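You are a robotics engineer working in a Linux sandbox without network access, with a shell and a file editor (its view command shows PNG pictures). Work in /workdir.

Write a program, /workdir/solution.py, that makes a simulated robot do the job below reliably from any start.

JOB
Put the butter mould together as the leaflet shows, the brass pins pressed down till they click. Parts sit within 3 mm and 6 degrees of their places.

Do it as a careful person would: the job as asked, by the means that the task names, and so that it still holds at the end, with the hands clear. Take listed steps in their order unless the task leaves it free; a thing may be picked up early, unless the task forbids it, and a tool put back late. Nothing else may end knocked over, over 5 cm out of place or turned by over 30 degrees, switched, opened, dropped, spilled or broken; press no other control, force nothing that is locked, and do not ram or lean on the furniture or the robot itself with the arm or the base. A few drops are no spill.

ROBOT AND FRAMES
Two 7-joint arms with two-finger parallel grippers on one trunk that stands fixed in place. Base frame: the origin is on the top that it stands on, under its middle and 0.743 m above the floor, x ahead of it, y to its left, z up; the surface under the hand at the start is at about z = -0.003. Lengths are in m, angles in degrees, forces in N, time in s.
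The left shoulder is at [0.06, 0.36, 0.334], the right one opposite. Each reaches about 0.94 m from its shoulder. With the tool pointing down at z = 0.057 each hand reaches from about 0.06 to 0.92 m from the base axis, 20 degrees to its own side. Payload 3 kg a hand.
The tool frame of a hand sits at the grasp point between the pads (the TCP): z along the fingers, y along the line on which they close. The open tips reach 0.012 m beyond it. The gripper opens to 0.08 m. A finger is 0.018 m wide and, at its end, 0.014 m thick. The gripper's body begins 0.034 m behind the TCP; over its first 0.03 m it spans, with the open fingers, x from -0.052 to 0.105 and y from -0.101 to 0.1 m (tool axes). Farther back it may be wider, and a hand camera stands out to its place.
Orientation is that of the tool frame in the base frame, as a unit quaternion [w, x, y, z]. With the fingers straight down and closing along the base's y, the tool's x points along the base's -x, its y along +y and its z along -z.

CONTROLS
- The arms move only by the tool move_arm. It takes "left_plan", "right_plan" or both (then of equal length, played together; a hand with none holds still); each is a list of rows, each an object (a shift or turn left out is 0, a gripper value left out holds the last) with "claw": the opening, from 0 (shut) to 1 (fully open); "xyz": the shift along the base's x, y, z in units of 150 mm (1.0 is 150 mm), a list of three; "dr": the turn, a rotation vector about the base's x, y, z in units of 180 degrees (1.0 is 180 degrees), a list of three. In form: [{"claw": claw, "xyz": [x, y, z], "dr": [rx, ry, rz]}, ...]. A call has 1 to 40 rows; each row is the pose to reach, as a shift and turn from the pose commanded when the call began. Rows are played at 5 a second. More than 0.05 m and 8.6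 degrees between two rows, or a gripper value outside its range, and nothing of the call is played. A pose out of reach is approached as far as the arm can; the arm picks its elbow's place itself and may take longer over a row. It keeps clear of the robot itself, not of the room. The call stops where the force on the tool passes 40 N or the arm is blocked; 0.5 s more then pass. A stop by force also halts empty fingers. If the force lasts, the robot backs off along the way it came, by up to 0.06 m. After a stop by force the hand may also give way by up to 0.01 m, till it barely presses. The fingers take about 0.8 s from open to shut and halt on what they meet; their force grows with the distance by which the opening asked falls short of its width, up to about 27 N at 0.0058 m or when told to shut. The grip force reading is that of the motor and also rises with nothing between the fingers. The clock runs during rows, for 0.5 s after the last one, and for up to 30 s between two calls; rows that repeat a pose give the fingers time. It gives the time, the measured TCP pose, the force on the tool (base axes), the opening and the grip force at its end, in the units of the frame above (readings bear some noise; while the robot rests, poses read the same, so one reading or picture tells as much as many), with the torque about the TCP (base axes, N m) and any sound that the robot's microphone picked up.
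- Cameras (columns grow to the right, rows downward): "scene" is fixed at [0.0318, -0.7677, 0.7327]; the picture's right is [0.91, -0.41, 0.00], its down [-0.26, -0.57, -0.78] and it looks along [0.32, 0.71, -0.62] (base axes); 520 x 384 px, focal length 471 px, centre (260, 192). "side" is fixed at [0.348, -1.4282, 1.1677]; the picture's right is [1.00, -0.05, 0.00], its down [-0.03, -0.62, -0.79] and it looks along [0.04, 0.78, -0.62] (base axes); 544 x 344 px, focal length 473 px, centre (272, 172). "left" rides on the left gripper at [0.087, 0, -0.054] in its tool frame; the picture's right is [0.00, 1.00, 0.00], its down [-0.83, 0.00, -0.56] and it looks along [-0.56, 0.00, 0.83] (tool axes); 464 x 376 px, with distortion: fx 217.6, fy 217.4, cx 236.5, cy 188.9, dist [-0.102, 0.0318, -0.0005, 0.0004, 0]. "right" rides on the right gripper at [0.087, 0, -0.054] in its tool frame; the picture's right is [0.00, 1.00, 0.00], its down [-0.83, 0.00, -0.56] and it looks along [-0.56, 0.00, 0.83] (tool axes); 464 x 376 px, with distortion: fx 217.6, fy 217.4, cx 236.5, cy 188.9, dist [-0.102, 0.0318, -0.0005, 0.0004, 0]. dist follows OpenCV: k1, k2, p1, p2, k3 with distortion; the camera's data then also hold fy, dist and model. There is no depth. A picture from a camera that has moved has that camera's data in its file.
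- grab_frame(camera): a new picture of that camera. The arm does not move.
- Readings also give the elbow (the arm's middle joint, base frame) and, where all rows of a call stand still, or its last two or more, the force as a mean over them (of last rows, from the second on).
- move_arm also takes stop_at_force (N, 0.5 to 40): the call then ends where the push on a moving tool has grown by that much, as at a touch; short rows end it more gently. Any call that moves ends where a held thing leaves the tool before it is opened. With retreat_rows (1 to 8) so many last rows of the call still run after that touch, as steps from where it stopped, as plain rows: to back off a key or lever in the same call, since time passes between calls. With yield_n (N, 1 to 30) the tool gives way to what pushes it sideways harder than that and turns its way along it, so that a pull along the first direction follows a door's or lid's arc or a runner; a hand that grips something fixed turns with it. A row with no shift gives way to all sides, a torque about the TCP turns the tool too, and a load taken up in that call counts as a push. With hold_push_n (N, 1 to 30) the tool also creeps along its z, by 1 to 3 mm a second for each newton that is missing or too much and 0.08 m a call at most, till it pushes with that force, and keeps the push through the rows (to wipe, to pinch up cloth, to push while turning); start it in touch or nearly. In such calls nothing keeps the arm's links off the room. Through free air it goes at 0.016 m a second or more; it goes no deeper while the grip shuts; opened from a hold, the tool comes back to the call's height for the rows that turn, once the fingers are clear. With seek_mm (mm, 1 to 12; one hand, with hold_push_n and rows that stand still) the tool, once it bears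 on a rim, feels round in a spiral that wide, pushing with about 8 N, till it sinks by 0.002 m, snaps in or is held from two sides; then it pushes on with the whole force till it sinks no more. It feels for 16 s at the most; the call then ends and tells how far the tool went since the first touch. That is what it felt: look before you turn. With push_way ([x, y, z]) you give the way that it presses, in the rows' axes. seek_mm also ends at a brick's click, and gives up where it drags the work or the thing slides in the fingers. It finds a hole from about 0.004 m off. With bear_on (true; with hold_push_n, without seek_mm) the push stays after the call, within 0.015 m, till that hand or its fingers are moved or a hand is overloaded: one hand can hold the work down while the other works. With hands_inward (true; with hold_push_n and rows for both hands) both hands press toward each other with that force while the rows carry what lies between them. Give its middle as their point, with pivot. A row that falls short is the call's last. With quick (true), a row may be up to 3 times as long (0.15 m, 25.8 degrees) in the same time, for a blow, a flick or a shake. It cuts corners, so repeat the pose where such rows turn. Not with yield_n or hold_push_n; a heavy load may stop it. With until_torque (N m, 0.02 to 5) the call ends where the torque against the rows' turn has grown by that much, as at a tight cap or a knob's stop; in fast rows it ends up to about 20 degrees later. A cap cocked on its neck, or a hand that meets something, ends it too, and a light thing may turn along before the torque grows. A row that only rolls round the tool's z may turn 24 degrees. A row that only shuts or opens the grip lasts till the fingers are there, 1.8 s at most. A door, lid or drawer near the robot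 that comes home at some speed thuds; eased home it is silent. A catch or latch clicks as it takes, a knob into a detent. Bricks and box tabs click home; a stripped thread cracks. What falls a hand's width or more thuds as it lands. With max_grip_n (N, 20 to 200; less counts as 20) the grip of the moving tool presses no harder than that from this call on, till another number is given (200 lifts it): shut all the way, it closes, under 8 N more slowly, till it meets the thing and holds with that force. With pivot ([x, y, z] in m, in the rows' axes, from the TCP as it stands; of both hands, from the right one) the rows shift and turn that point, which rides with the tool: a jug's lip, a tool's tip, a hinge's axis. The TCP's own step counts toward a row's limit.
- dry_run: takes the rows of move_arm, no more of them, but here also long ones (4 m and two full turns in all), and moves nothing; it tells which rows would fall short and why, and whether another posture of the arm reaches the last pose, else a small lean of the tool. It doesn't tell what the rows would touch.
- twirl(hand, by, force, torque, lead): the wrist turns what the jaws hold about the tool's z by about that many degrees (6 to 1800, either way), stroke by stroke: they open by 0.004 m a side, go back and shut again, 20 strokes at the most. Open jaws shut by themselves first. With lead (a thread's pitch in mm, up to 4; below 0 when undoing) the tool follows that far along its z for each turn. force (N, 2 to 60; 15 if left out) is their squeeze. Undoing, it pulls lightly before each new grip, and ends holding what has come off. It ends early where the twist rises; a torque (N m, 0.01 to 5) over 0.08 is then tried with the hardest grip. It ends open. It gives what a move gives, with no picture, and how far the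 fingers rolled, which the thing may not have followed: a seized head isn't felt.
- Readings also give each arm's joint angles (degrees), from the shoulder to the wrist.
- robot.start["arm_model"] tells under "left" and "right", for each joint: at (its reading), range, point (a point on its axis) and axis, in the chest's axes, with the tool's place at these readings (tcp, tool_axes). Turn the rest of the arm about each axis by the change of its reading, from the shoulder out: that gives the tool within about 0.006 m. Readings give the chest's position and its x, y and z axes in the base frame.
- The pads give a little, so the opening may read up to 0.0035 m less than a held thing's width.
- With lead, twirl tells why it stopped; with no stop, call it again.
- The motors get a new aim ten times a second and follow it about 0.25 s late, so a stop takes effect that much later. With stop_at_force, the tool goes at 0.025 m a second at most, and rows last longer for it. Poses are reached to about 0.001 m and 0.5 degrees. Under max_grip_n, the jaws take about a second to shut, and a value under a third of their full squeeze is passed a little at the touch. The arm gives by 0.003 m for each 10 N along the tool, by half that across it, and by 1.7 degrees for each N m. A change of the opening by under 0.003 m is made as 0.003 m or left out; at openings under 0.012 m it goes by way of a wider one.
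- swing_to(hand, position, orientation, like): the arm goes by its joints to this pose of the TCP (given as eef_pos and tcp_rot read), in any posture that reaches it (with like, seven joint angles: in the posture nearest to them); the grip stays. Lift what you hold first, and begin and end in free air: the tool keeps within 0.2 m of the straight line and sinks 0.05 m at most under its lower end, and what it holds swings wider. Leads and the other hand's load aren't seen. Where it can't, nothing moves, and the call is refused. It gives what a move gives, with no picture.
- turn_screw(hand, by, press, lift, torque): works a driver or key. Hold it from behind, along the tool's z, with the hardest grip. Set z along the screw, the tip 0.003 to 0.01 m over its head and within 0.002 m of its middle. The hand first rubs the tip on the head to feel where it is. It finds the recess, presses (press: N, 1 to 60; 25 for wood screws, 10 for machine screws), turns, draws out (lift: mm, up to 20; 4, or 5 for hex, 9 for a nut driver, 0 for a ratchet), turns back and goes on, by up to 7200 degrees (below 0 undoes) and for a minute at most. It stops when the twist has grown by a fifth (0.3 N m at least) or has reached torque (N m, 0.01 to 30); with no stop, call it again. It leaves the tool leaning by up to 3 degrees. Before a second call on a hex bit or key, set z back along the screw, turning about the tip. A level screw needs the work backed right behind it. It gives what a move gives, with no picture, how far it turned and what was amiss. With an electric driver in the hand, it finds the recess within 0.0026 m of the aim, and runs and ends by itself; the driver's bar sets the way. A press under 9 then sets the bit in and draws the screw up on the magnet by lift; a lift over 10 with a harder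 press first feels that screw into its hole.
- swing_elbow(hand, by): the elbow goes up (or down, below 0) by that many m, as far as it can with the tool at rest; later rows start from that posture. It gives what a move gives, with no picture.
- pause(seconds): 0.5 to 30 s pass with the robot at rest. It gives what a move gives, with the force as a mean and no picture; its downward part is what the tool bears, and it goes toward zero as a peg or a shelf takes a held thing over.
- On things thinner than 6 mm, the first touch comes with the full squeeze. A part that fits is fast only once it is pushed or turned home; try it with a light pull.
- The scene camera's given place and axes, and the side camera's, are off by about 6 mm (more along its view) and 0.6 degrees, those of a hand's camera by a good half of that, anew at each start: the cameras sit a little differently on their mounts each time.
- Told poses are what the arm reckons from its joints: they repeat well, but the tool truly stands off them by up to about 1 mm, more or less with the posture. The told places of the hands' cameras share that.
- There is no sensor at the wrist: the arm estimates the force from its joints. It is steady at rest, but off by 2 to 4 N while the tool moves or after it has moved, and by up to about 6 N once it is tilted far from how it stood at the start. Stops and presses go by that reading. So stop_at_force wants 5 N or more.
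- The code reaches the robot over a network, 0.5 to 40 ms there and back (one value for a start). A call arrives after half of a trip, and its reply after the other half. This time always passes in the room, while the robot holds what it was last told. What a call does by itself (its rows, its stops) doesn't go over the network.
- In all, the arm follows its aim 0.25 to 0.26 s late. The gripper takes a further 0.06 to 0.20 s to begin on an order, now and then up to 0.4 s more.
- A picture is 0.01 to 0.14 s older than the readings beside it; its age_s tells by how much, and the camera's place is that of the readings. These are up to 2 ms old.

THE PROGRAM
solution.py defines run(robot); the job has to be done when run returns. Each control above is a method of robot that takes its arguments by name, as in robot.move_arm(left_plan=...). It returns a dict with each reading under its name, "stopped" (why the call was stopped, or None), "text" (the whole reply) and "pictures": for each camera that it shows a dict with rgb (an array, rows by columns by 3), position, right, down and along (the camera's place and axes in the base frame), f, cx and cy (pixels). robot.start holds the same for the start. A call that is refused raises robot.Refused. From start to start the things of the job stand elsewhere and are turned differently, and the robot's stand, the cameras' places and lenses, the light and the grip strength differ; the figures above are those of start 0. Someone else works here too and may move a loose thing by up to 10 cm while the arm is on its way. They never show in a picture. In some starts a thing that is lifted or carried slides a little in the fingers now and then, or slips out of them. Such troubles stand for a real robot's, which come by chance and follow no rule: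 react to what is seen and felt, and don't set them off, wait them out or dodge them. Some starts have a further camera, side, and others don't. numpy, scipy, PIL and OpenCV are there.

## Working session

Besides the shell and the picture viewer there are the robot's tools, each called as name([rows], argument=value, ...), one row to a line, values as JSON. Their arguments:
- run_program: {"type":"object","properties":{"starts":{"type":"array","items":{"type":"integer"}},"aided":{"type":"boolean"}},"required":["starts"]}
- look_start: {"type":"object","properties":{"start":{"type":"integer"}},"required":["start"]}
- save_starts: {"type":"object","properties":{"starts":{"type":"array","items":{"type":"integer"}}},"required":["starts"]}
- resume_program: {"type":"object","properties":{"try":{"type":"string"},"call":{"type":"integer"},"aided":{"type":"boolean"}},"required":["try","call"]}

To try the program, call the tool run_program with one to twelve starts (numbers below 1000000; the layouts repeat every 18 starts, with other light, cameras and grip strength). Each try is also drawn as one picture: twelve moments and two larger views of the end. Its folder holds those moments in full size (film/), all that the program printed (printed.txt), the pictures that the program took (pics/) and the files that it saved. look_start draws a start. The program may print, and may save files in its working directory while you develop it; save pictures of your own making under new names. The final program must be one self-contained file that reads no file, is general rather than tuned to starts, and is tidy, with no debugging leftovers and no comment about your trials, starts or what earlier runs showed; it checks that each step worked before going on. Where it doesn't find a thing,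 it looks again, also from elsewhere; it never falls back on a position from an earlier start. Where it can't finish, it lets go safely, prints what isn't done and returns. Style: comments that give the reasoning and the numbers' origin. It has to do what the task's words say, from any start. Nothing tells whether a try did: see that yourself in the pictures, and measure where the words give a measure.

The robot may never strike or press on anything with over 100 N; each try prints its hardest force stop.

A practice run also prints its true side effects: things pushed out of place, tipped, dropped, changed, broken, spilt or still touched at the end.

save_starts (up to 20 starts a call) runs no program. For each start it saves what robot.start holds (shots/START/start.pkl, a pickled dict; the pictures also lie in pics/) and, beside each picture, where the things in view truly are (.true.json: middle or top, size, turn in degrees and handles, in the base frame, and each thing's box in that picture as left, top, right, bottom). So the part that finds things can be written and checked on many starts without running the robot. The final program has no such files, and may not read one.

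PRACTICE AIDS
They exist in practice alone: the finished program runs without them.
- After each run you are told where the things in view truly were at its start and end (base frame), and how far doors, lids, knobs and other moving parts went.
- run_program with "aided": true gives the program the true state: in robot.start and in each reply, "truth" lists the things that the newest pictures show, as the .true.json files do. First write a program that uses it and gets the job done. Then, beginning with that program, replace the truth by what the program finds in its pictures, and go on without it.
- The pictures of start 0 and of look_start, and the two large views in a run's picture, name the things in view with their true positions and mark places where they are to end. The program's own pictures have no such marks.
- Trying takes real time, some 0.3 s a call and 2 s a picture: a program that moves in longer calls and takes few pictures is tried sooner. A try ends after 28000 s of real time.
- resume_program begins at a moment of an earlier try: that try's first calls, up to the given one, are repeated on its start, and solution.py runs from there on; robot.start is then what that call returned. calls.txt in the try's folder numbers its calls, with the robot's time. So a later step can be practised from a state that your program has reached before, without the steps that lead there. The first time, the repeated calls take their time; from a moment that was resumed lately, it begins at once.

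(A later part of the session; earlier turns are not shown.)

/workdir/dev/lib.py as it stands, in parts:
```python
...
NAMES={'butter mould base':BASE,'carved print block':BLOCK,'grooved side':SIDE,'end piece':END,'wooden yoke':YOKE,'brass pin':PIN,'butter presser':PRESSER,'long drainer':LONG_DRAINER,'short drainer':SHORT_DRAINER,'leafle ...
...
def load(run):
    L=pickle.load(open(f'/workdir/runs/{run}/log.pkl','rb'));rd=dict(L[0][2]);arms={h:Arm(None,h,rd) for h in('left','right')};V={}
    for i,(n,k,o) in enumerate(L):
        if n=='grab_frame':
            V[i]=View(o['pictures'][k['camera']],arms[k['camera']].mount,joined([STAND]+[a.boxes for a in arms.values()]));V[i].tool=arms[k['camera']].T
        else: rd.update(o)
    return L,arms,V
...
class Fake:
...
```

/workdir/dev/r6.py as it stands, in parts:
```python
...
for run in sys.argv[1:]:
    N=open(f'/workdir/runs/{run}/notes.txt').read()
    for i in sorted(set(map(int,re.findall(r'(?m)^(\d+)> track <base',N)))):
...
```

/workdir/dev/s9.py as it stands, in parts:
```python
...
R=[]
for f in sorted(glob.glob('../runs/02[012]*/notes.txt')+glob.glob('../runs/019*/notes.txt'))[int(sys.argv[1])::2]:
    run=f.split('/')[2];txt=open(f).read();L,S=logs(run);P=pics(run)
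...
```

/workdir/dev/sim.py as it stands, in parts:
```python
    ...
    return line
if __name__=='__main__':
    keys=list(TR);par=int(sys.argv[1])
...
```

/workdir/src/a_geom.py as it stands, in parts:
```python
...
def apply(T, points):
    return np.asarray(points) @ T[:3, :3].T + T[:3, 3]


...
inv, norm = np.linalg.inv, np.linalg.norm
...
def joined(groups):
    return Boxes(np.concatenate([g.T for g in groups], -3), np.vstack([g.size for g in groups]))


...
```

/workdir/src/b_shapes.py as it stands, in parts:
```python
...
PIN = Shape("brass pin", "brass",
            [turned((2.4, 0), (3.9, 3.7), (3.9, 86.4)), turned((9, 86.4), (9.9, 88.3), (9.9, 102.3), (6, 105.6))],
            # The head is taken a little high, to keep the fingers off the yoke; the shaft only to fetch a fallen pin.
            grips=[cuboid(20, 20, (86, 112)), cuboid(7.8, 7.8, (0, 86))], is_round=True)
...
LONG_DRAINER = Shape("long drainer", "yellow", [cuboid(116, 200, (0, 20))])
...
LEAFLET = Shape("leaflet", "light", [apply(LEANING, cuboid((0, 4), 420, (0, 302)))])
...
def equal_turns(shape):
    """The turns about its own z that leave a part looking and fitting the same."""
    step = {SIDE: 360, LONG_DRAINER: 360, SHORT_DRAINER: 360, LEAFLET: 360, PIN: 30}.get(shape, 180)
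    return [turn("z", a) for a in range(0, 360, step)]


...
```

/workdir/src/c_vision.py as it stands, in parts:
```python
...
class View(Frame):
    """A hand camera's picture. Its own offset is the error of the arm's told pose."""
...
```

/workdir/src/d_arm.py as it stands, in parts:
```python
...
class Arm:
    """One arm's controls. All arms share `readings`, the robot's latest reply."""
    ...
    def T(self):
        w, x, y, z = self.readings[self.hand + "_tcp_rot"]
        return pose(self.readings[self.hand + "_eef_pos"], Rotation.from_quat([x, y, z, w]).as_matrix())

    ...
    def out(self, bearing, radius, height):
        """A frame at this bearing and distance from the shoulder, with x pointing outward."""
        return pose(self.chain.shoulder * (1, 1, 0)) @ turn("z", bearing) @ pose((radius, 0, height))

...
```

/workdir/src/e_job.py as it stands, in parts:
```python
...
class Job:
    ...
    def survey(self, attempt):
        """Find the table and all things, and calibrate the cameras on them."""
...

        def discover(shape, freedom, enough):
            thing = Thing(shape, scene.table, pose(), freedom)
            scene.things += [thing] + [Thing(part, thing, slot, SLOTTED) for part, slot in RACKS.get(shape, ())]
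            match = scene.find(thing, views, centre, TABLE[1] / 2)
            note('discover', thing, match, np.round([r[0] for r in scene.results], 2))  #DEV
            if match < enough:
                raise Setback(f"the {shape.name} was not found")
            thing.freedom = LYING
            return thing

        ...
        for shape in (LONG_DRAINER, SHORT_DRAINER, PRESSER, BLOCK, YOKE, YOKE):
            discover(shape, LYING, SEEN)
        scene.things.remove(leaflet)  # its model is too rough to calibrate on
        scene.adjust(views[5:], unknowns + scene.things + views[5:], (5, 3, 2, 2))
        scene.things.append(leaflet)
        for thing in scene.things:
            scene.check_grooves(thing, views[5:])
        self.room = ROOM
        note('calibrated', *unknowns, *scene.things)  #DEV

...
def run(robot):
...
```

run_program(starts=[54,55,56,57,58,59,60,61,62,63,64,65], aided=true)

```text
start 54: the program ran to its end; ended at 56 s after 42 calls; force stops 0; side effects: none; picture: runs/024_start54/film.png
truly, at the start (base frame, m): butter mould base middle [0.228, -0.105, 0.004], turned -169.0 degrees; carved print block middle [0.417, -0.021, 0.004], turned -76.0 degrees; grooved side middle [0.235, 0.138, 0.033], turned 13.0 degrees; end piece middle [0.383, 0.354, 0.037], turned -104.0 degrees; wooden yoke middle [0.429, -0.15, 0.011], turned 63.0 degrees; grooved side middle [0.25, 0.073, 0.033], turned 13.0 degrees; end piece middle [0.369, 0.3, 0.037], turned -104.0 degrees; wooden yoke middle [0.634, -0.38, 0.011], turned -104.0 degrees; butter presser middle [0.363, -0.344, 0.033], turned -67.0 degrees; brass pin middle [0.47, 0.332, 0.052], turned -104.0 degrees; brass pin middle [0.456, 0.278, 0.052], turned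 -104.0 degrees; leaflet middle [0.649, 0.018, 0.126], turned -82.0 degrees; short drainer middle [0.415, 0.317, 0.008], turned -104.0 degrees
truly, at the end (base frame, m): butter mould base middle [0.228, -0.105, 0.004], turned -169.0 degrees; carved print block middle [0.417, -0.021, 0.004], turned -76.0 degrees; grooved side middle [0.235, 0.138, 0.033], turned 13.0 degrees; end piece middle [0.383, 0.354, 0.037], turned -104.0 degrees; wooden yoke middle [0.429, -0.15, 0.011], turned 63.0 degrees; grooved side middle [0.25, 0.073, 0.033], turned 13.0 degrees; end piece middle [0.369, 0.3, 0.037], turned -104.0 degrees; wooden yoke middle [0.634, -0.38, 0.011], turned -104.0 degrees; butter presser middle [0.363, -0.344, 0.033], turned -67.0 degrees; brass pin middle [0.47, 0.332, 0.052], turned -104.0 degrees; brass pin middle [0.456, 0.278, 0.052], turned -104.0 degrees; long drainer middle [0.242, 0.105, 0.003], turned -77.0 degrees; leaflet middle [0.649, 0.018, 0.126], turned -82.0 degrees
cpu 11 calls 43 pics 13

start 55: the program ran to its end; ended at 108 s after 75 calls; force stops 0; side effects: none; picture: runs/024_start55/film.png
truly, at the start (base frame, m): butter mould base middle [0.272, -0.162, 0.007], turned 34.0 degrees; carved print block middle [0.485, -0.529, 0.007], turned -115.0 degrees; grooved side middle [0.242, 0.054, 0.036], turned 32.0 degrees; end piece middle [0.184, 0.24, 0.04], turned -69.0 degrees; wooden yoke middle [0.489, -0.399, 0.014], turned -17.0 degrees; grooved side middle [0.277, -0.002, 0.036], turned 32.0 degrees; end piece middle [0.204, 0.188, 0.04], turned -69.0 degrees; wooden yoke middle [0.444, -0.118, 0.014], turned 27.0 degrees; butter presser middle [0.447, -0.267, 0.036], turned 57.0 degrees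; brass pin middle [0.267, 0.272, 0.055], turned -69.0 degrees; brass pin middle [0.288, 0.22, 0.055], turned -69.0 degrees; leaflet middle [0.582, -0.016, 0.129], turned -58.0 degrees; long drainer middle [0.26, 0.026, 0.006], turned -58.0 degrees
truly, at the end (base frame, m): butter mould base middle [0.272, -0.162, 0.007], turned 34.0 degrees; carved print block middle [0.485, -0.529, 0.007], turned -115.0 degrees; grooved side middle [0.242, 0.054, 0.036], turned 32.0 degrees; end piece middle [0.184, 0.24, 0.04], turned -69.0 degrees; wooden yoke middle [0.489, -0.399, 0.014], turned -17.0 degrees; grooved side middle [0.277, -0.002, 0.036], turned 32.0 degrees; end piece middle [0.204, 0.188, 0.04], turned -69.0 degrees; wooden yoke middle [0.444, -0.118, 0.014], turned 27.0 degrees; butter presser middle [0.447, -0.267, 0.036], turned 57.0 degrees; brass pin middle [0.267, 0.272, 0.055], turned -69.0 degrees; brass pin middle [0.288, 0.22, 0.055], turned -69.0 degrees; long drainer middle [0.26, 0.026, 0.006], turned -58.0 degrees; leaflet middle [0.582, -0.016, 0.129], turned -58.0 degrees; short drainer middle [0.231, 0.228, 0.011], turned -69.0 degrees
Setback: the leaflet was not found.
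cpu 14 calls 76 pics 22

start 56: the program ran to its end; ended at 119 s after 85 calls; force stops 0; side effects: none; picture: runs/024_start56/film.png
truly, at the start (base frame, m): butter mould base middle [0.38, -0.051, 0.004], turned -139.0 degrees; carved print block middle [0.292, -0.275, 0.003], turned -103.0 degrees; grooved side middle [0.358, 0.171, 0.033], turned 6.0 degrees; end piece middle [0.351, 0.348, 0.037], turned -91.0 degrees; wooden yoke middle [0.45, -0.507, 0.011], turned -48.0 degrees; grooved side middle [0.365, 0.105, 0.033], turned 6.0 degrees; end piece middle [0.35, 0.292, 0.037], turned -91.0 degrees; wooden yoke middle [0.514, -0.253, 0.011], turned 92.0 degrees; butter presser middle [0.401, -0.305, 0.033], turned -87.0 degrees; brass pin middle [0.441, 0.347, 0.051], turned -91.0 degrees; brass pin middle [0.44, 0.291, 0.051], turned -91.0 degrees; leaflet middle [0.612, 0.041, 0.125], turned -85.0 degrees; long drainer middle [0.362, 0.138, 0.003], turned -84.0 degrees; short drainer middle [0.391, 0.32, 0.008], turned -91.0 degrees
truly, at the end (base frame, m): butter mould base middle [0.38, -0.051, 0.004], turned -139.0 degrees; carved print block middle [0.292, -0.275, 0.003], turned -103.0 degrees; grooved side middle [0.358, 0.171, 0.033], turned 6.0 degrees; end piece middle [0.351, 0.348, 0.037], turned -91.0 degrees; wooden yoke middle [0.45, -0.507, 0.011], turned -48.0 degrees; grooved side middle [0.365, 0.105, 0.033], turned 6.0 degrees; end piece middle [0.35, 0.292, 0.037], turned -91.0 degrees; wooden yoke middle [0.514, -0.253, 0.011], turned 92.0 degrees; butter presser middle [0.401, -0.305, 0.033], turned -87.0 degrees; brass pin middle [0.441, 0.347, 0.051], turned -91.0 degrees; brass pin middle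 [0.44, 0.291, 0.051], turned -91.0 degrees; leaflet middle [0.612, 0.041, 0.125], turned -85.0 degrees; long drainer middle [0.362, 0.138, 0.003], turned -84.0 degrees; short drainer middle [0.391, 0.32, 0.008], turned -91.0 degrees
Setback: the long drainer was not found.
cpu 15 calls 86 pics 26

start 57: the program ran to its end; ended at 55 s after 43 calls; force stops 0; side effects: none; picture: runs/024_start57/film.png
truly, at the start (base frame, m): butter mould base middle [0.275, 0.206, 0.006], turned -63.0 degrees; carved print block middle [0.389, -0.039, 0.005], turned 164.0 degrees; grooved side middle [0.379, 0.454, 0.035], turned -8.0 degrees; end piece middle [0.475, 0.591, 0.039], turned -81.0 degrees; wooden yoke middle [0.312, -0.152, 0.013], turned -107.0 degrees; grooved side middle [0.369, 0.388, 0.035], turned -8.0 degrees; end piece middle [0.483, 0.536, 0.039], turned -81.0 degrees; wooden yoke middle [0.427, 0.071, 0.013], turned -37.0 degrees; butter presser middle [0.473, 0.231, 0.035], turned -137.0 degrees; brass pin middle [0.563, 0.605, 0.053], turned -81.0 degrees; brass pin middle [0.572, 0.55, 0.053], turned -81.0 degrees; leaflet middle [0.68, 0.162, 0.127], turned -97.0 degrees; long drainer middle [0.374, 0.421, 0.005], turned -98.0 degrees; short drainer middle [0.518, 0.57, 0.01], turned -81.0 degrees
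truly, at the end (base frame, m): butter mould base middle [0.275, 0.206, 0.006], turned -63.0 degrees; carved print block middle [0.389, -0.039, 0.005], turned 164.0 degrees; grooved side middle [0.379, 0.454, 0.035], turned -8.0 degrees; end piece middle [0.475, 0.591, 0.039], turned -81.0 degrees; wooden yoke middle [0.312, -0.152, 0.013], turned -107.0 degrees; grooved side middle [0.369, 0.388, 0.035], turned -8.0 degrees; end piece middle [0.483, 0.536, 0.039], turned -81.0 degrees; wooden yoke middle [0.427, 0.071, 0.013], turned -37.0 degrees; butter presser middle [0.473, 0.231, 0.035], turned -137.0 degrees; brass pin middle [0.563, 0.605, 0.053], turned -81.0 degrees; brass pin middle [0.572, 0.55, 0.053], turned -81.0 degrees; long drainer middle [0.374, 0.421, 0.005], turned -98.0 degrees; leaflet middle [0.68, 0.162, 0.127], turned -97.0 degrees
cpu 11 calls 44 pics 13

start 58: the program ran to its end; ended at 58 s after 44 calls; force stops 0; side effects: none; picture: runs/024_start58/film.png
truly, at the start (base frame, m): butter mould base middle [0.204, -0.276, 0.01], turned -96.0 degrees; carved print block middle [0.133, -0.474, 0.009], turned -70.0 degrees; grooved side middle [0.28, -0.057, 0.039], turned -1.0 degrees; end piece middle [0.188, 0.135, 0.043], turned -121.0 degrees; wooden yoke middle [0.305, -0.639, 0.017], turned 52.0 degrees; grooved side middle [0.279, -0.123, 0.039], turned -1.0 degrees; end piece middle [0.159, 0.087, 0.043], turned -121.0 degrees; wooden yoke middle [0.284, -0.49, 0.017], turned 66.0 degrees; butter presser middle [0.322, -0.336, 0.039], turned 71.0 degrees; brass pin middle [0.265, 0.088, 0.057], turned -121.0 degrees; brass pin middle [0.237, 0.04, 0.057], turned -121.0 degrees; leaflet middle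 [0.503, -0.334, 0.131], turned -94.0 degrees; long drainer middle [0.279, -0.09, 0.009], turned -91.0 degrees; short drainer middle [0.208, 0.09, 0.014], turned -121.0 degrees
truly, at the end (base frame, m): butter mould base middle [0.204, -0.276, 0.01], turned -96.0 degrees; carved print block middle [0.133, -0.474, 0.009], turned -70.0 degrees; grooved side middle [0.28, -0.057, 0.039], turned -1.0 degrees; wooden yoke middle [0.305, -0.639, 0.017], turned 52.0 degrees; grooved side middle [0.279, -0.123, 0.039], turned -1.0 degrees; end piece middle [0.159, 0.087, 0.043], turned -121.0 degrees; wooden yoke middle [0.284, -0.49, 0.017], turned 66.0 degrees; butter presser middle [0.322, -0.336, 0.039], turned 71.0 degrees; brass pin middle [0.265, 0.088, 0.057], turned -121.0 degrees; brass pin middle [0.237, 0.04, 0.057], turned -121.0 degrees; long drainer middle [0.279, -0.09, 0.009], turned -91.0 degrees; leaflet middle [0.503, -0.334, 0.131], turned -94.0 degrees; short drainer middle [0.208, 0.09, 0.014], turned -121.0 degrees
cpu 12 calls 45 pics 13

start 59: the program ran to its end; ended at 56 s after 42 calls; force stops 0; side effects: none; picture: runs/024_start59/film.png
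truly, at the start (base frame, m): butter mould base middle [0.329, 0.245, 0.002], turned -6.0 degrees; carved print block middle [0.286, 0.015, 0.002], turned -116.0 degrees; grooved side middle [0.46, 0.448, 0.031], turned -8.0 degrees; end piece middle [0.429, 0.614, 0.035], turned -74.0 degrees; wooden yoke middle [0.353, -0.039, 0.009], turned 164.0 degrees; grooved side middle [0.451, 0.383, 0.031], turned -8.0 degrees; end piece middle [0.444, 0.56, 0.035], turned -74.0 degrees; wooden yoke middle [0.387, -0.218, 0.009], turned -97.0 degrees; butter presser middle [0.462, 0.047, 0.031], turned 80.0 degrees; brass pin middle [0.515, 0.639, 0.05], turned -74.0 degrees; brass pin middle [0.531, 0.585, 0.05], turned -74.0 degrees; leaflet middle [0.639, 0.137, 0.123], turned -102.0 degrees; long drainer middle [0.455, 0.416, 0.001], turned -98.0 degrees; short drainer middle [0.475, 0.598, 0.006], turned -74.0 degrees
truly, at the end (base frame, m): butter mould base middle [0.329, 0.245, 0.002], turned -6.0 degrees; carved print block middle [0.286, 0.015, 0.002], turned -116.0 degrees; grooved side middle [0.46, 0.448, 0.031], turned -8.0 degrees; end piece middle [0.429, 0.614, 0.035], turned -74.0 degrees; wooden yoke middle [0.353, -0.039, 0.009], turned 164.0 degrees; grooved side middle [0.451, 0.383, 0.031], turned -8.0 degrees; end piece middle [0.444, 0.56, 0.035], turned -74.0 degrees; wooden yoke middle [0.387, -0.218, 0.009], turned -97.0 degrees; butter presser middle [0.462, 0.047, 0.031], turned 80.0 degrees; brass pin middle [0.515, 0.639, 0.05], turned -74.0 degrees; brass pin middle [0.531, 0.585, 0.05], turned -74.0 degrees; long drainer middle [0.455, 0.416, 0.001], turned -98.0 degrees; leaflet middle [0.639, 0.137, 0.123], turned -102.0 degrees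; short drainer middle [0.475, 0.598, 0.006], turned -74.0 degrees
cpu 11 calls 43 pics 13

start 60: the program ran to its end; ended at 59 s after 45 calls; force stops 0; side effects: none; picture: runs/024_start60/film.png
truly, at the start (base frame, m): butter mould base middle [0.233, -0.232, 0.007], turned 7.0 degrees; carved print block middle [0.283, -0.395, 0.007], turned -165.0 degrees; grooved side middle [0.353, 0.048, 0.036], turned -3.0 degrees; end piece middle [0.181, 0.18, 0.04], turned -83.0 degrees; wooden yoke middle [0.481, -0.243, 0.014], turned 136.0 degrees; grooved side middle [0.35, -0.018, 0.036], turned -3.0 degrees; end piece middle [0.188, 0.125, 0.04], turned -83.0 degrees; wooden yoke middle [0.404, -0.485, 0.014], turned 95.0 degrees; butter presser middle [0.398, -0.11, 0.036], turned 20.0 degrees; brass pin middle [0.27, 0.191, 0.055], turned -83.0 degrees; brass pin middle [0.277, 0.136, 0.055], turned -83.0 degrees; leaflet middle [0.64, -0.189, 0.129], turned -77.0 degrees; long drainer middle [0.351, 0.015, 0.006], turned -93.0 degrees; short drainer middle [0.224, 0.157, 0.011], turned -83.0 degrees
truly, at the end (base frame, m): butter mould base middle [0.233, -0.232, 0.007], turned 7.0 degrees; carved print block middle [0.283, -0.395, 0.007], turned -165.0 degrees; grooved side middle [0.353, 0.048, 0.036], turned -3.0 degrees; end piece middle [0.181, 0.18, 0.04], turned -83.0 degrees; wooden yoke middle [0.481, -0.243, 0.014], turned 136.0 degrees; grooved side middle [0.35, -0.018, 0.036], turned -3.0 degrees; end piece middle [0.188, 0.125, 0.04], turned -83.0 degrees; wooden yoke middle [0.404, -0.485, 0.014], turned 95.0 degrees; butter presser middle [0.398, -0.11, 0.036], turned 20.0 degrees; brass pin middle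 [0.27, 0.191, 0.055], turned -83.0 degrees; brass pin middle [0.277, 0.136, 0.055], turned -83.0 degrees; long drainer middle [0.351, 0.015, 0.006], turned -93.0 degrees; short drainer middle [0.224, 0.157, 0.011], turned -83.0 degrees; leaflet middle [0.64, -0.189, 0.129], turned -77.0 degrees
cpu 12 calls 46 pics 13

start 61: the program ran to its end; ended at 66 s after 48 calls; force stops 0; side effects: none; picture: runs/024_start61/film.png
truly, at the start (base frame, m): butter mould base middle [0.273, -0.286, 0.003], turned 45.0 degrees; carved print block middle [0.497, -0.186, 0.002], turned -116.0 degrees; grooved side middle [0.123, -0.072, 0.032], turned 49.0 degrees; end piece middle [0.062, 0.126, 0.036], turned -24.0 degrees; wooden yoke middle [0.706, -0.274, 0.01], turned -116.0 degrees; grooved side middle [0.173, -0.115, 0.032], turned 49.0 degrees; end piece middle [0.113, 0.103, 0.036], turned -24.0 degrees; wooden yoke middle [0.618, -0.533, 0.01], turned -23.0 degrees; butter presser middle [0.407, -0.408, 0.032], turned -45.0 degrees; brass pin middle [0.099, 0.208, 0.05], turned -24.0 degrees; brass pin middle [0.15, 0.185, 0.05], turned -24.0 degrees; leaflet middle [0.574, 0.015, 0.124], turned -53.0 degrees
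truly, at the end (base frame, m): butter mould base middle [0.273, -0.286, 0.003], turned 45.0 degrees; carved print block middle [0.497, -0.186, 0.002], turned -116.0 degrees; grooved side middle [0.123, -0.072, 0.032], turned 49.0 degrees; end piece middle [0.062, 0.126, 0.036], turned -24.0 degrees; wooden yoke middle [0.706, -0.274, 0.01], turned -116.0 degrees; grooved side middle [0.173, -0.115, 0.032], turned 49.0 degrees; end piece middle [0.113, 0.103, 0.036], turned -24.0 degrees; wooden yoke middle [0.618, -0.533, 0.01], turned -23.0 degrees; butter presser middle [0.407, -0.408, 0.032], turned -45.0 degrees; brass pin middle [0.099, 0.208, 0.05], turned -24.0 degrees; brass pin middle [0.15, 0.185, 0.05], turned -24.0 degrees; long drainer middle [0.148, -0.093, 0.002], turned -41.0 degrees; leaflet middle [0.574, 0.015, 0.124], turned -53.0 degrees
cpu 11 calls 49 pics 13

start 62: the program ran to its end; ended at 55 s after 44 calls; force stops 0; side effects: none; picture: runs/024_start62/film.png
truly, at the start (base frame, m): butter mould base middle [0.294, -0.203, 0.003], turned -146.0 degrees; carved print block middle [0.345, -0.345, 0.003], turned -61.0 degrees; grooved side middle [0.19, 0.024, 0.032], turned 26.0 degrees; end piece middle [0.112, 0.181, 0.036], turned -54.0 degrees; wooden yoke middle [0.509, -0.236, 0.01], turned -130.0 degrees; grooved side middle [0.219, -0.035, 0.032], turned 26.0 degrees; end piece middle [0.145, 0.135, 0.036], turned -54.0 degrees; wooden yoke middle [0.642, -0.39, 0.01], turned 11.0 degrees; butter presser middle [0.399, -0.062, 0.032], turned -79.0 degrees; brass pin middle [0.184, 0.234, 0.051], turned -54.0 degrees; brass pin middle [0.218, 0.189, 0.051], turned -54.0 degrees; leaflet middle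 [0.532, 0.068, 0.124], turned -57.0 degrees; long drainer middle [0.204, -0.005, 0.002], turned -64.0 degrees; short drainer middle [0.161, 0.182, 0.007], turned -54.0 degrees
truly, at the end (base frame, m): butter mould base middle [0.294, -0.203, 0.003], turned -146.0 degrees; carved print block middle [0.345, -0.345, 0.003], turned -61.0 degrees; grooved side middle [0.19, 0.024, 0.032], turned 26.0 degrees; end piece middle [0.112, 0.181, 0.036], turned -54.0 degrees; wooden yoke middle [0.509, -0.236, 0.01], turned -130.0 degrees; grooved side middle [0.219, -0.035, 0.032], turned 26.0 degrees; end piece middle [0.145, 0.135, 0.036], turned -54.0 degrees; wooden yoke middle [0.642, -0.39, 0.01], turned 11.0 degrees; butter presser middle [0.399, -0.062, 0.032], turned -79.0 degrees; brass pin middle [0.184, 0.234, 0.051], turned -54.0 degrees; brass pin middle [0.218, 0.189, 0.051], turned -54.0 degrees; long drainer middle [0.204, -0.005, 0.002], turned -64.0 degrees; leaflet middle [0.532, 0.068, 0.124], turned -57.0 degrees; short drainer middle [0.161, 0.182, 0.007], turned -54.0 degrees
cpu 11 calls 45 pics 13

start 63: the program ran to its end; ended at 54 s after 44 calls; force stops 0; side effects: none; picture: runs/024_start63/film.png
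truly, at the start (base frame, m): butter mould base middle [0.191, -0.177, 0.004], turned -176.0 degrees; carved print block middle [0.287, -0.383, 0.003], turned -146.0 degrees; grooved side middle [0.285, 0.028, 0.033], turned 6.0 degrees; end piece middle [0.354, 0.177, 0.037], turned -72.0 degrees; wooden yoke middle [0.448, -0.414, 0.011], turned 39.0 degrees; grooved side middle [0.292, -0.038, 0.033], turned 6.0 degrees; end piece middle [0.372, 0.124, 0.037], turned -72.0 degrees; wooden yoke middle [0.386, -0.558, 0.011], turned 179.0 degrees; butter presser middle [0.436, -0.274, 0.033], turned -17.0 degrees; brass pin middle [0.439, 0.205, 0.052], turned -72.0 degrees; brass pin middle [0.457, 0.152, 0.052], turned -72.0 degrees; leaflet middle [0.649, -0.207, 0.125], turned -90.0 degrees; short drainer middle [0.401, 0.163, 0.008], turned -72.0 degrees; long drainer middle [0.288, -0.005, 0.003], turned -84.0 degrees
truly, at the end (base frame, m): butter mould base middle [0.191, -0.177, 0.004], turned -176.0 degrees; carved print block middle [0.287, -0.383, 0.003], turned -146.0 degrees; grooved side middle [0.285, 0.028, 0.033], turned 6.0 degrees; end piece middle [0.354, 0.177, 0.037], turned -72.0 degrees; wooden yoke middle [0.448, -0.414, 0.011], turned 39.0 degrees; grooved side middle [0.292, -0.038, 0.033], turned 6.0 degrees; end piece middle [0.372, 0.124, 0.037], turned -72.0 degrees; wooden yoke middle [0.386, -0.558, 0.011], turned 179.0 degrees; butter presser middle [0.436, -0.274, 0.033], turned -17.0 degrees; brass pin middle [0.439, 0.205, 0.052], turned -72.0 degrees; brass pin middle [0.457, 0.152, 0.052], turned -72.0 degrees; long drainer middle [0.288, -0.005, 0.003], turned -84.0 degrees; short drainer middle [0.401, 0.163, 0.008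], turned -72.0 degrees
cpu 11 calls 45 pics 13

start 64: the program ran to its end; ended at 57 s after 43 calls; force stops 0; side effects: none; picture: runs/024_start64/film.png
truly, at the start (base frame, m): butter mould base middle [0.201, 0.212, 0.002], turned -177.0 degrees; carved print block middle [0.314, 0.01, 0.001], turned -114.0 degrees; grooved side middle [0.383, 0.429, 0.031], turned -18.0 degrees; end piece middle [0.303, 0.636, 0.035], turned -115.0 degrees; wooden yoke middle [0.375, -0.191, 0.009], turned -173.0 degrees; grooved side middle [0.363, 0.366, 0.031], turned -18.0 degrees; end piece middle [0.279, 0.585, 0.035], turned -115.0 degrees; wooden yoke middle [0.414, 0.035, 0.009], turned 163.0 degrees; butter presser middle [0.429, 0.226, 0.031], turned -174.0 degrees; brass pin middle [0.384, 0.599, 0.049], turned -115.0 degrees; brass pin middle [0.361, 0.548, 0.049], turned -114.0 degrees; leaflet middle [0.602, 0.177, 0.123], turned -93.0 degrees; long drainer middle [0.373, 0.398, 0.001], turned -108.0 degrees; short drainer middle [0.327, 0.594, 0.006], turned -115.0 degrees
truly, at the end (base frame, m): butter mould base middle [0.201, 0.212, 0.002], turned -177.0 degrees; carved print block middle [0.314, 0.01, 0.001], turned -114.0 degrees; grooved side middle [0.383, 0.429, 0.031], turned -18.0 degrees; end piece middle [0.303, 0.636, 0.035], turned -115.0 degrees; wooden yoke middle [0.375, -0.191, 0.009], turned -173.0 degrees; grooved side middle [0.363, 0.366, 0.031], turned -18.0 degrees; end piece middle [0.279, 0.585, 0.035], turned -115.0 degrees; wooden yoke middle [0.414, 0.035, 0.009], turned 163.0 degrees; butter presser middle [0.429, 0.226, 0.031], turned -174.0 degrees; brass pin middle [0.384, 0.599,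 0.049], turned -115.0 degrees; brass pin middle [0.361, 0.548, 0.049], turned -114.0 degrees; long drainer middle [0.373, 0.398, 0.001], turned -108.0 degrees; leaflet middle [0.602, 0.177, 0.123], turned -93.0 degrees; short drainer middle [0.327, 0.594, 0.006], turned -115.0 degrees
cpu 11 calls 44 pics 13

start 65: the program ran to its end; ended at 59 s after 44 calls; force stops 0; side effects: none; picture: runs/024_start65/film.png
truly, at the start (base frame, m): butter mould base middle [0.258, -0.27, 0.005], turned -169.0 degrees; carved print block middle [0.243, -0.387, 0.005], turned -177.0 degrees; grooved side middle [0.241, -0.049, 0.034], turned 31.0 degrees; end piece middle [0.229, 0.15, 0.038], turned -95.0 degrees; wooden yoke middle [0.311, -0.635, 0.012], turned 45.0 degrees; grooved side middle [0.275, -0.106, 0.034], turned 31.0 degrees; end piece middle [0.224, 0.094, 0.038], turned -95.0 degrees; wooden yoke middle [0.438, -0.736, 0.012], turned 8.0 degrees; butter presser middle [0.426, -0.449, 0.034], turned -157.0 degrees; brass pin middle [0.319, 0.142, 0.053], turned -95.0 degrees; brass pin middle [0.314, 0.086, 0.053], turned -95.0 degrees; leaflet middle [0.621, -0.12, 0.127], turned -81.0 degrees
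truly, at the end (base frame, m): butter mould base middle [0.258, -0.27, 0.005], turned -169.0 degrees; carved print block middle [0.243, -0.387, 0.005], turned -177.0 degrees; grooved side middle [0.241, -0.049, 0.034], turned 31.0 degrees; end piece middle [0.229, 0.15, 0.038], turned -95.0 degrees; wooden yoke middle [0.311, -0.635, 0.012], turned 45.0 degrees; grooved side middle [0.275, -0.106, 0.034], turned 31.0 degrees; end piece middle [0.224, 0.094, 0.038], turned -95.0 degrees; wooden yoke middle [0.438, -0.736, 0.012], turned 8.0 degrees; butter presser middle [0.426, -0.449, 0.034], turned -157.0 degrees; brass pin middle [0.319, 0.142, 0.053], turned -95.0 degrees; brass pin middle [0.314, 0.086, 0.053], turned -95.0 degrees; long drainer middle [0.258, -0.077, 0.004], turned -59.0 degrees; leaflet middle [0.621, -0.12, 0.127], turned -81.0 degrees; short drainer middle [0.267, 0.118, 0.009], turned -95.0 degrees
cpu 11 calls 45 pics 13
```

```bash
cd /workdir/dev; cat > sv.py <<'E'
from lib import *
import glob,multiprocessing as mp
def runs():
    d={}
    for r in sorted(glob.glob('/workdir/runs/*')):
        n=int(r.split('/')[-1][:3])
        if n>=12 and os.path.exists(r+'/log.pkl') and 'calibrated' in open(r+'/notes.txt').read():d[r.split('start')[1]]=r.split('/')[-1]
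    return list(d.values())
def cut(run):
    f=f'/workdir/dev/sv/{run}.pkl'
    if not os.path.exists(f):
        L=pickle.load(open(f'/workdir/runs/{run}/log.pkl','rb'));N=open(f'/workdir/runs/{run}/notes.txt').read().split('\n')
        end=int(next(l for l in N if 'calibrated' in l).split('>')[0])
        os.makedirs('/workdir/dev/sv',exist_ok=True);pickle.dump(L[:end+1],open(f,'wb'))
    return pickle.load(open(f,'rb'))
def terr2(x,L):
    tr=[t for n,k,o in L for t in o.get('truth',[])]
    c=apply(x.T,(x.shape.corners.min(0)+x.shape.corners.max(0))/2);yaw=np.degrees(np.arctan2(x.T[1,0],x.T[0,0]));per=180 if x.shape is LONG_DRAINER else 360/len(equal_turns(x.shape))
    e=[np.r_[(c-t['centre'])*1e3,(yaw-t['yaw']-90*(x.shape is LEAFLET)+per/2)%per-per/2] for t in tr if NAMES.get(t['name']) is x.shape]
    return min(e,key=lambda v:norm(v[:3])).round(1) if e else np.zeros(4)
def replay(run,last=False):
    L=cut(run);idx=[i for i,l in enumerate(L) if l[0]=='grab_frame']
    if last:idx=idx[-13:]
    elif len(idx)==22:idx=idx[:9]+idx[-4:]
    else:idx=idx[:13]
    j=Job(Fake(dict(L[0][2])));out=[];V=[]
    def pic(*a):
        i=idx.pop(0);rd=dict(L[0][2])
        for n,k,o in L[:i]:rd.update(o)
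        h=L[i][1]['camera'];v=View(L[i][2]['pictures'][h],getattr(j,h).mount,joined([j.feet]+[Arm(None,a,rd).boxes for a in('left','right')]));v.i=i;v.hand=h;V.append(v);return v
    j.picture=pic;j.swing=lambda*a:0;j.rate=lambda*a:(np.zeros((1,7)),np.zeros(1));j.look_at=lambda*a:[pic()] if idx else []
    for a in j.arms:a.move=lambda*a,**k:0
    def nt(k,*a):
        if k=='discover':
            e=terr2(a[0],L);res=j.scene.results;keep=(a[0].rest,a[0].offset);wrong=0
            for m,a[0].rest,a[0].offset in res:
                w=terr2(a[0],L)
                if norm(w[:2])>(60 if a[0].shape is LEAFLET else 15) or abs(w[3])>15:wrong=max(wrong,m)
            a[0].rest,a[0].offset=keep
            out.append('%s %.2f/%.2f(%.0f,%.0f)'%(a[0].shape.name[:2],a[1],wrong,norm(e[:2]),e[2]))
    import lib;lib.note=nt
    t=time.time()
    try:
        j.survey(0);E=np.array([terr2(t,L) for t in j.scene.things if t.shape is not LEAFLET])
        E[[t.shape is PIN for t in j.scene.things if t.shape is not LEAFLET],3]=0
        out.append('| xy %.1f z %.1f yaw %.1f leaf %.0f %.0f'%(norm(E[:,:2],axis=1).max(),E[:,2].mean(),abs(E[:,3]).max(),*(lambda e:(norm(e[:2]),e[3]))(terr2(j.scene.things[-1],L))))
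    except Setback as e:out.append('FAIL '+str(e))
    return j,V,L,run.split('start')[1].rjust(3)+' '+' '.join(out)+' %.0fs'%(time.time()-t)
def one(r):return replay(r)[3]
if __name__=='__main__':
    cv2.setNumThreads(1)
    with mp.Pool(2) as p:
        for s in p.imap(one,[r for r in runs() if len(sys.argv)<2 or r.split('start')[1] in sys.argv[1:]]):print(s,flush=True)
E
OMP_NUM_THREADS=1 OPENBLAS_NUM_THREADS=1 timeout 570 python sv.py
```

```text
  1 le 0.41/0.05(17,0) ba 0.95/0.64(4,1) lo 0.81/0.32(0,-1) sh 0.78/0.43(3,-2) pr 0.85/0.53(1,-1) pr 0.93/0.38(2,-2) yo 0.91/0.40(1,-1) yo 0.59/0.31(1,-2) | xy 1.0 z 1.1 yaw 0.5 leaf 19 0 9s
 11 le 0.41/0.08(20,-0) ba 0.84/0.56(3,-2) lo 0.58/0.27(3,4) sh 0.85/0.54(1,6) pr 0.73/0.35(5,6) pr 0.91/0.42(2,5) yo 0.82/0.33(4,6) yo 0.63/0.42(3,6) | xy 0.7 z -1.1 yaw 0.5 leaf 21 0 9s
 12 le 0.38/0.13(16,1) ba 0.82/0.59(4,-2) lo 0.68/0.29(1,2) sh 0.77/0.33(1,2) pr 0.79/0.32(1,3) pr 0.94/0.43(1,2) yo 0.87/0.36(2,3) yo 0.71/0.36(1,3) | xy 1.0 z 0.4 yaw 0.5 leaf 20 0 9s
 16 le 0.31/0.16(19,7) ba 0.96/0.66(8,1) lo 0.65/0.27(2,-3) sh 0.74/0.42(3,-3) pr 0.78/0.60(2,-3) pr 0.90/0.52(2,-4) yo 0.88/0.42(2,-3) yo 0.80/0.42(1,-3) | xy 1.0 z 1.6 yaw 0.4 leaf 18 0 9s
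 17 le 0.40/0.09(18,4) ba 0.76/0.44(4,-2) lo 0.73/0.32(1,2) sh 0.80/0.40(2,2) pr 0.80/0.35(1,2) pr 0.91/0.41(2,3) yo 0.83/0.30(1,3) yo 0.72/0.30(2,2) | xy 1.6 z 0.2 yaw 0.5 leaf 20 -0 9s
 25 le 0.32/0.12(19,7) ba 0.75/0.59(5,8) lo 0.85/0.46(1,-0) sh 0.82/0.57(1,-0) pr 0.79/0.45(0,-1) pr 0.90/0.44(0,-1) yo 0.85/0.35(1,-1) yo 0.83/0.27(1,-1) | xy 1.3 z 2.2 yaw 0.5 leaf 20 -0 9s
  6 le 0.28/0.22(16,2) ba 0.91/0.68(4,-4) lo 0.74/0.23(1,0) sh 0.82/0.55(1,-0) pr 0.80/0.31(1,0) pr 0.92/0.45(1,1) yo 0.86/0.42(2,0) yo 0.83/0.29(2,0) | xy 1.1 z -1.1 yaw 0.5 leaf 20 -0 9s
  8 le 0.37/0.08(15,4) ba 0.76/0.61(5,1) lo 0.79/0.27(2,0) sh 0.77/0.45(1,0) pr 0.72/0.30(1,0) pr 0.85/0.49(0,0) yo 0.92/0.32(0,0) yo 0.68/0.30(0,0) | xy 1.5 z 1.2 yaw 0.7 leaf 19 -0 9s
 10 le 0.20/0.20(89,6) ba 0.86/0.57(7,11) lo 0.55/0.32(2,2) sh 0.71/0.44(1,2) pr 0.80/0.53(3,2) pr 0.93/0.50(1,3) yo 0.70/0.30(1,2) yo 0.65/0.30(2,2) | xy 1.6 z 3.1 yaw 0.8 leaf 83 0 9s
 13 le 0.56/0.19(18,7) ba 0.79/0.50(5,3) lo 0.83/0.45(0,-2) sh 0.82/0.47(1,-2) pr 0.77/0.50(2,-2) pr 0.93/0.53(1,-1) yo 0.91/0.43(1,-2) yo 0.85/0.30(1,-2) | xy 1.0 z 0.2 yaw 0.7 leaf 19 1 9s
 14 le 0.43/0.15(23,-2) ba 0.94/0.59(3,3) lo 0.78/0.25(2,3) sh 0.82/0.43(1,3) pr 0.73/0.39(3,3) pr 0.88/0.42(0,3) yo 0.86/0.42(3,4) yo 0.85/0.29(2,4) | xy 1.2 z 0.8 yaw 0.5 leaf 21 0 9s
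 15 le 0.35/0.16(23,3) ba 0.92/0.59(2,-4) lo 0.46/0.30(3,6) sh 0.80/0.58(0,6) pr 0.73/0.42(0,7) pr 0.92/0.45(2,6) yo 0.61/0.33(2,7) yo 0.59/0.30(1,7) | xy 0.9 z 0.0 yaw 0.6 leaf 21 0 9s
  2 le 0.31/0.23(15,2) ba 0.95/0.61(4,-2) lo 0.80/0.27(0,-0) sh 0.83/0.37(1,0) pr 0.80/0.44(1,0) pr 0.86/0.49(0,-0) yo 0.84/0.32(1,0) yo 0.82/0.32(0,0) | xy 1.2 z 0.5 yaw 0.5 leaf 20 -0 9s
 23 le 0.37/0.09(18,6) ba 0.87/0.38(5,3) lo 0.81/0.29(1,-1) sh 0.77/0.32(1,-1) pr 0.69/0.26(0,-1) pr 0.87/0.49(0,-1) yo 0.85/0.42(0,-1) yo 0.85/0.32(1,-1) | xy 0.9 z -0.6 yaw 0.5 leaf 20 -0 9s
  3 le 0.42/0.15(19,8) ba 0.82/0.51(2,2) lo 0.57/0.35(1,2) sh 0.79/0.54(1,2) pr 0.79/0.39(1,2) pr 0.88/0.41(2,1) yo 0.90/0.44(2,2) yo 0.64/0.29(1,2) | xy 1.0 z 1.9 yaw 0.5 leaf 20 0 9s
  9 le 0.46/0.15(20,0) ba 0.77/0.51(5,-2) lo 0.76/0.25(1,-1) sh 0.76/0.52(1,-1) pr 0.83/0.31(1,-1) pr 0.90/0.38(2,-1) yo 0.80/0.41(1,-1) yo 0.79/0.34(0,-1) | xy 1.0 z 1.0 yaw 0.5 leaf 20 0 9s
  0 le 0.35/0.16(18,3) ba 0.82/0.49(2,-6) lo 0.80/0.34(1,-2) sh 0.82/0.42(1,-2) pr 0.77/0.40(2,-2) pr 0.85/0.46(2,-2) yo 0.89/0.44(1,-2) yo 0.61/0.41(1,-2) | xy 1.3 z -0.1 yaw 0.5 leaf 18 -0 9s
  4 le 0.43/0.10(24,5) ba 0.94/0.63(9,1) lo 0.53/0.28(4,3) sh 0.76/0.36(3,4) pr 0.84/0.31(1,3) pr 0.76/0.48(3,3) yo 0.81/0.34(5,4) yo 0.68/0.24(2,4) | xy 1.3 z 0.4 yaw 0.5 leaf 22 -0 9s
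 37 le 0.41/0.14(23,6) ba 0.84/0.60(1,6) lo 0.76/0.24(1,2) sh 0.84/0.41(1,3) pr 0.86/0.55(3,3) pr 0.93/0.47(1,5) yo 0.85/0.42(1,4) yo 0.82/0.36(3,4) | xy 0.9 z 1.5 yaw 0.6 leaf 22 0 9s
 42 le 0.56/0.07(21,2) ba 0.97/0.67(1,-3) lo 0.70/0.34(1,2) sh 0.82/0.56(0,2) pr 0.78/0.30(1,2) pr 0.93/0.44(1,3) yo 0.87/0.33(3,2) yo 0.87/0.33(1,2) | xy 0.9 z -0.5 yaw 0.6 leaf 21 -1 9s
 43 le 0.23/0.16(18,-5) ba 0.95/0.52(3,2) lo 0.50/0.26(5,3) sh 0.80/0.61(2,4) pr 0.52/0.49(5,4) pr 0.91/0.48(0,5) yo 0.85/0.46(2,4) yo 0.79/0.32(7,4) | xy 1.2 z -0.9 yaw 0.5 leaf 20 -0 8s
 50 le 0.43/0.14(20,-1) ba 0.97/0.57(8,-3) lo 0.58/0.25(4,4) sh 0.78/0.40(2,4) pr 0.75/0.26(5,4) pr 0.77/0.42(2,4) yo 0.83/0.40(4,4) yo 0.68/0.25(3,4) | xy 0.7 z 0.4 yaw 0.5 leaf 21 0 9s
 52 le 0.38/0.12(18,3) ba 0.96/0.65(6,6) lo 0.71/0.39(1,1) sh 0.80/0.40(1,1) pr 0.81/0.29(0,1) pr 0.82/0.39(2,1) yo 0.85/0.40(2,1) yo 0.81/0.40(2,1) | xy 1.8 z 2.8 yaw 0.6 leaf 18 0 9s
 53 le 0.38/0.11(17,2) ba 0.79/0.50(4,-11) lo 0.81/0.40(1,-1) sh 0.78/0.39(0,-2) pr 0.84/0.37(1,-2) pr 0.93/0.46(1,-1) yo 0.83/0.31(2,-2) yo 0.70/0.31(0,-2) | xy 1.3 z -3.3 yaw 0.7 leaf 19 -0 9s
 41 le 0.38/0.09(20,3) ba 0.92/0.61(3,2) lo 0.50/0.29(3,7) sh 0.75/0.46(1,8) pr 0.63/0.32(8,8) pr 0.76/0.42(5,7) yo 0.82/0.39(8,8) yo 0.68/0.32(1,8) | xy 0.9 z 0.9 yaw 0.3 leaf 21 0 9s
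 44 le 0.45/0.14(21,-1) ba 0.77/0.54(3,-3) lo 0.38/0.26(4,5) FAIL the long drainer was not found 3s
 46 le 0.41/0.21(21,2) ba 0.90/0.61(5,2) lo 0.56/0.35(3,3) sh 0.79/0.60(0,3) pr 0.76/0.57(2,3) pr 0.93/0.50(0,3) yo 0.61/0.23(1,3) yo 0.57/0.15(1,3) | xy 0.8 z -0.2 yaw 0.7 leaf 21 -0 9s
 47 le 0.35/0.14(27,7) ba 0.95/0.63(5,1) lo 0.84/0.39(0,2) sh 0.81/0.58(2,3) pr 0.84/0.31(2,3) pr 0.94/0.37(1,2) yo 0.86/0.36(2,3) yo 0.66/0.38(1,3) | xy 0.8 z 1.7 yaw 0.4 leaf 22 0 8s
 48 le 0.37/0.13(18,2) ba 0.84/0.58(4,-4) lo 0.75/0.32(1,2) sh 0.85/0.41(2,4) pr 0.79/0.38(1,4) pr 0.93/0.37(2,3) yo 0.74/0.34(2,4) yo 0.70/0.26(2,4) | xy 1.3 z 0.3 yaw 0.6 leaf 20 0 9s
 54 le 0.60/0.21(15,1) ba 0.85/0.50(5,-6) lo 0.73/0.34(0,-1) sh 0.82/0.42(0,-1) pr 0.82/0.37(0,-1) pr 0.83/0.46(1,-1) yo 0.84/0.31(1,-1) yo 0.77/0.31(0,-1) | xy 0.9 z -2.9 yaw 0.5 leaf 19 0 9s
 55 le 0.12/0.12(309,-0) FAIL the leaflet was not found 1s
 56 le 0.37/0.35(24,2) ba 0.94/0.57(4,-3) lo 0.29/0.23(4,9) FAIL the long drainer was not found 3s
 57 le 0.43/0.15(22,6) ba 0.79/0.51(2,-3) lo 0.68/0.28(1,2) sh 0.80/0.53(1,2) pr 0.84/0.33(1,2) pr 0.90/0.45(3,3) yo 0.73/0.43(2,2) yo 0.65/0.24(0,2) | xy 1.7 z 0.4 yaw 0.5 leaf 20 0 8s
 58 le 0.43/0.13(19,-0) ba 0.91/0.57(2,-3) lo 0.69/0.25(1,-0) sh 0.76/0.47(0,0) pr 0.77/0.30(1,0) pr 0.89/0.46(1,1) yo 0.86/0.35(2,0) yo 0.72/0.27(1,1) | xy 0.8 z -1.5 yaw 0.6 leaf 20 -0 9s
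 59 le 0.38/0.13(20,5) ba 0.86/0.57(3,2) lo 0.69/0.24(1,2) sh 0.77/0.56(1,3) pr 0.70/0.36(5,3) pr 0.86/0.52(3,3) yo 0.83/0.40(6,3) yo 0.80/0.30(4,3) | xy 0.8 z 1.0 yaw 0.4 leaf 20 -0 8s
 60 le 0.51/0.08(17,-5) ba 0.97/0.65(4,-6) lo 0.73/0.32(1,3) sh 0.84/0.55(1,3) pr 0.78/0.30(1,3) pr 0.93/0.46(2,2) yo 0.89/0.42(3,3) yo 0.79/0.28(4,3) | xy 1.1 z -3.9 yaw 0.4 leaf 20 -0 9s
 61 le 0.33/0.07(15,1) ba 0.94/0.60(4,-2) lo 0.71/0.28(2,1) sh 0.84/0.59(1,1) pr 0.62/0.56(2,2) pr 0.93/0.50(1,2) yo 0.85/0.33(2,2) yo 0.84/0.32(3,2) | xy 0.8 z -1.1 yaw 0.5 leaf 18 -0 8s
 62 le 0.36/0.17(23,5) ba 0.77/0.55(1,4) lo 0.59/0.25(4,4) sh 0.87/0.39(4,5) pr 0.74/0.41(4,5) pr 0.82/0.51(1,4) yo 0.85/0.43(4,5) yo 0.67/0.38(2,5) | xy 1.1 z 1.5 yaw 0.6 leaf 20 -0 9s
 63 le 0.54/0.21(23,0) ba 0.74/0.45(4,-1) lo 0.51/0.23(4,8) sh 0.70/0.26(5,8) pr 0.72/0.38(2,9) pr 0.89/0.38(5,9) yo 0.78/0.35(3,9) yo 0.76/0.34(6,9) | xy 0.9 z 1.3 yaw 0.5 leaf 22 -0 9s
 64 le 0.42/0.13(21,8) ba 0.84/0.58(2,6) lo 0.53/0.32(4,2) sh 0.77/0.61(1,2) pr 0.79/0.50(2,2) pr 0.92/0.48(1,3) yo 0.58/0.22(1,2) yo 0.57/0.18(1,2) | xy 1.4 z 1.6 yaw 0.7 leaf 21 -0 9s
 65 le 0.17/0.17(123,5) ba 0.97/0.57(3,7) lo 0.82/0.32(1,5) sh 0.79/0.50(0,5) pr 0.81/0.31(4,5) pr 0.90/0.40(0,5) yo 0.80/0.35(4,5) yo 0.65/0.35(1,5) | xy 1.6 z 5.3 yaw 0.5 leaf 111 0 9s
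```

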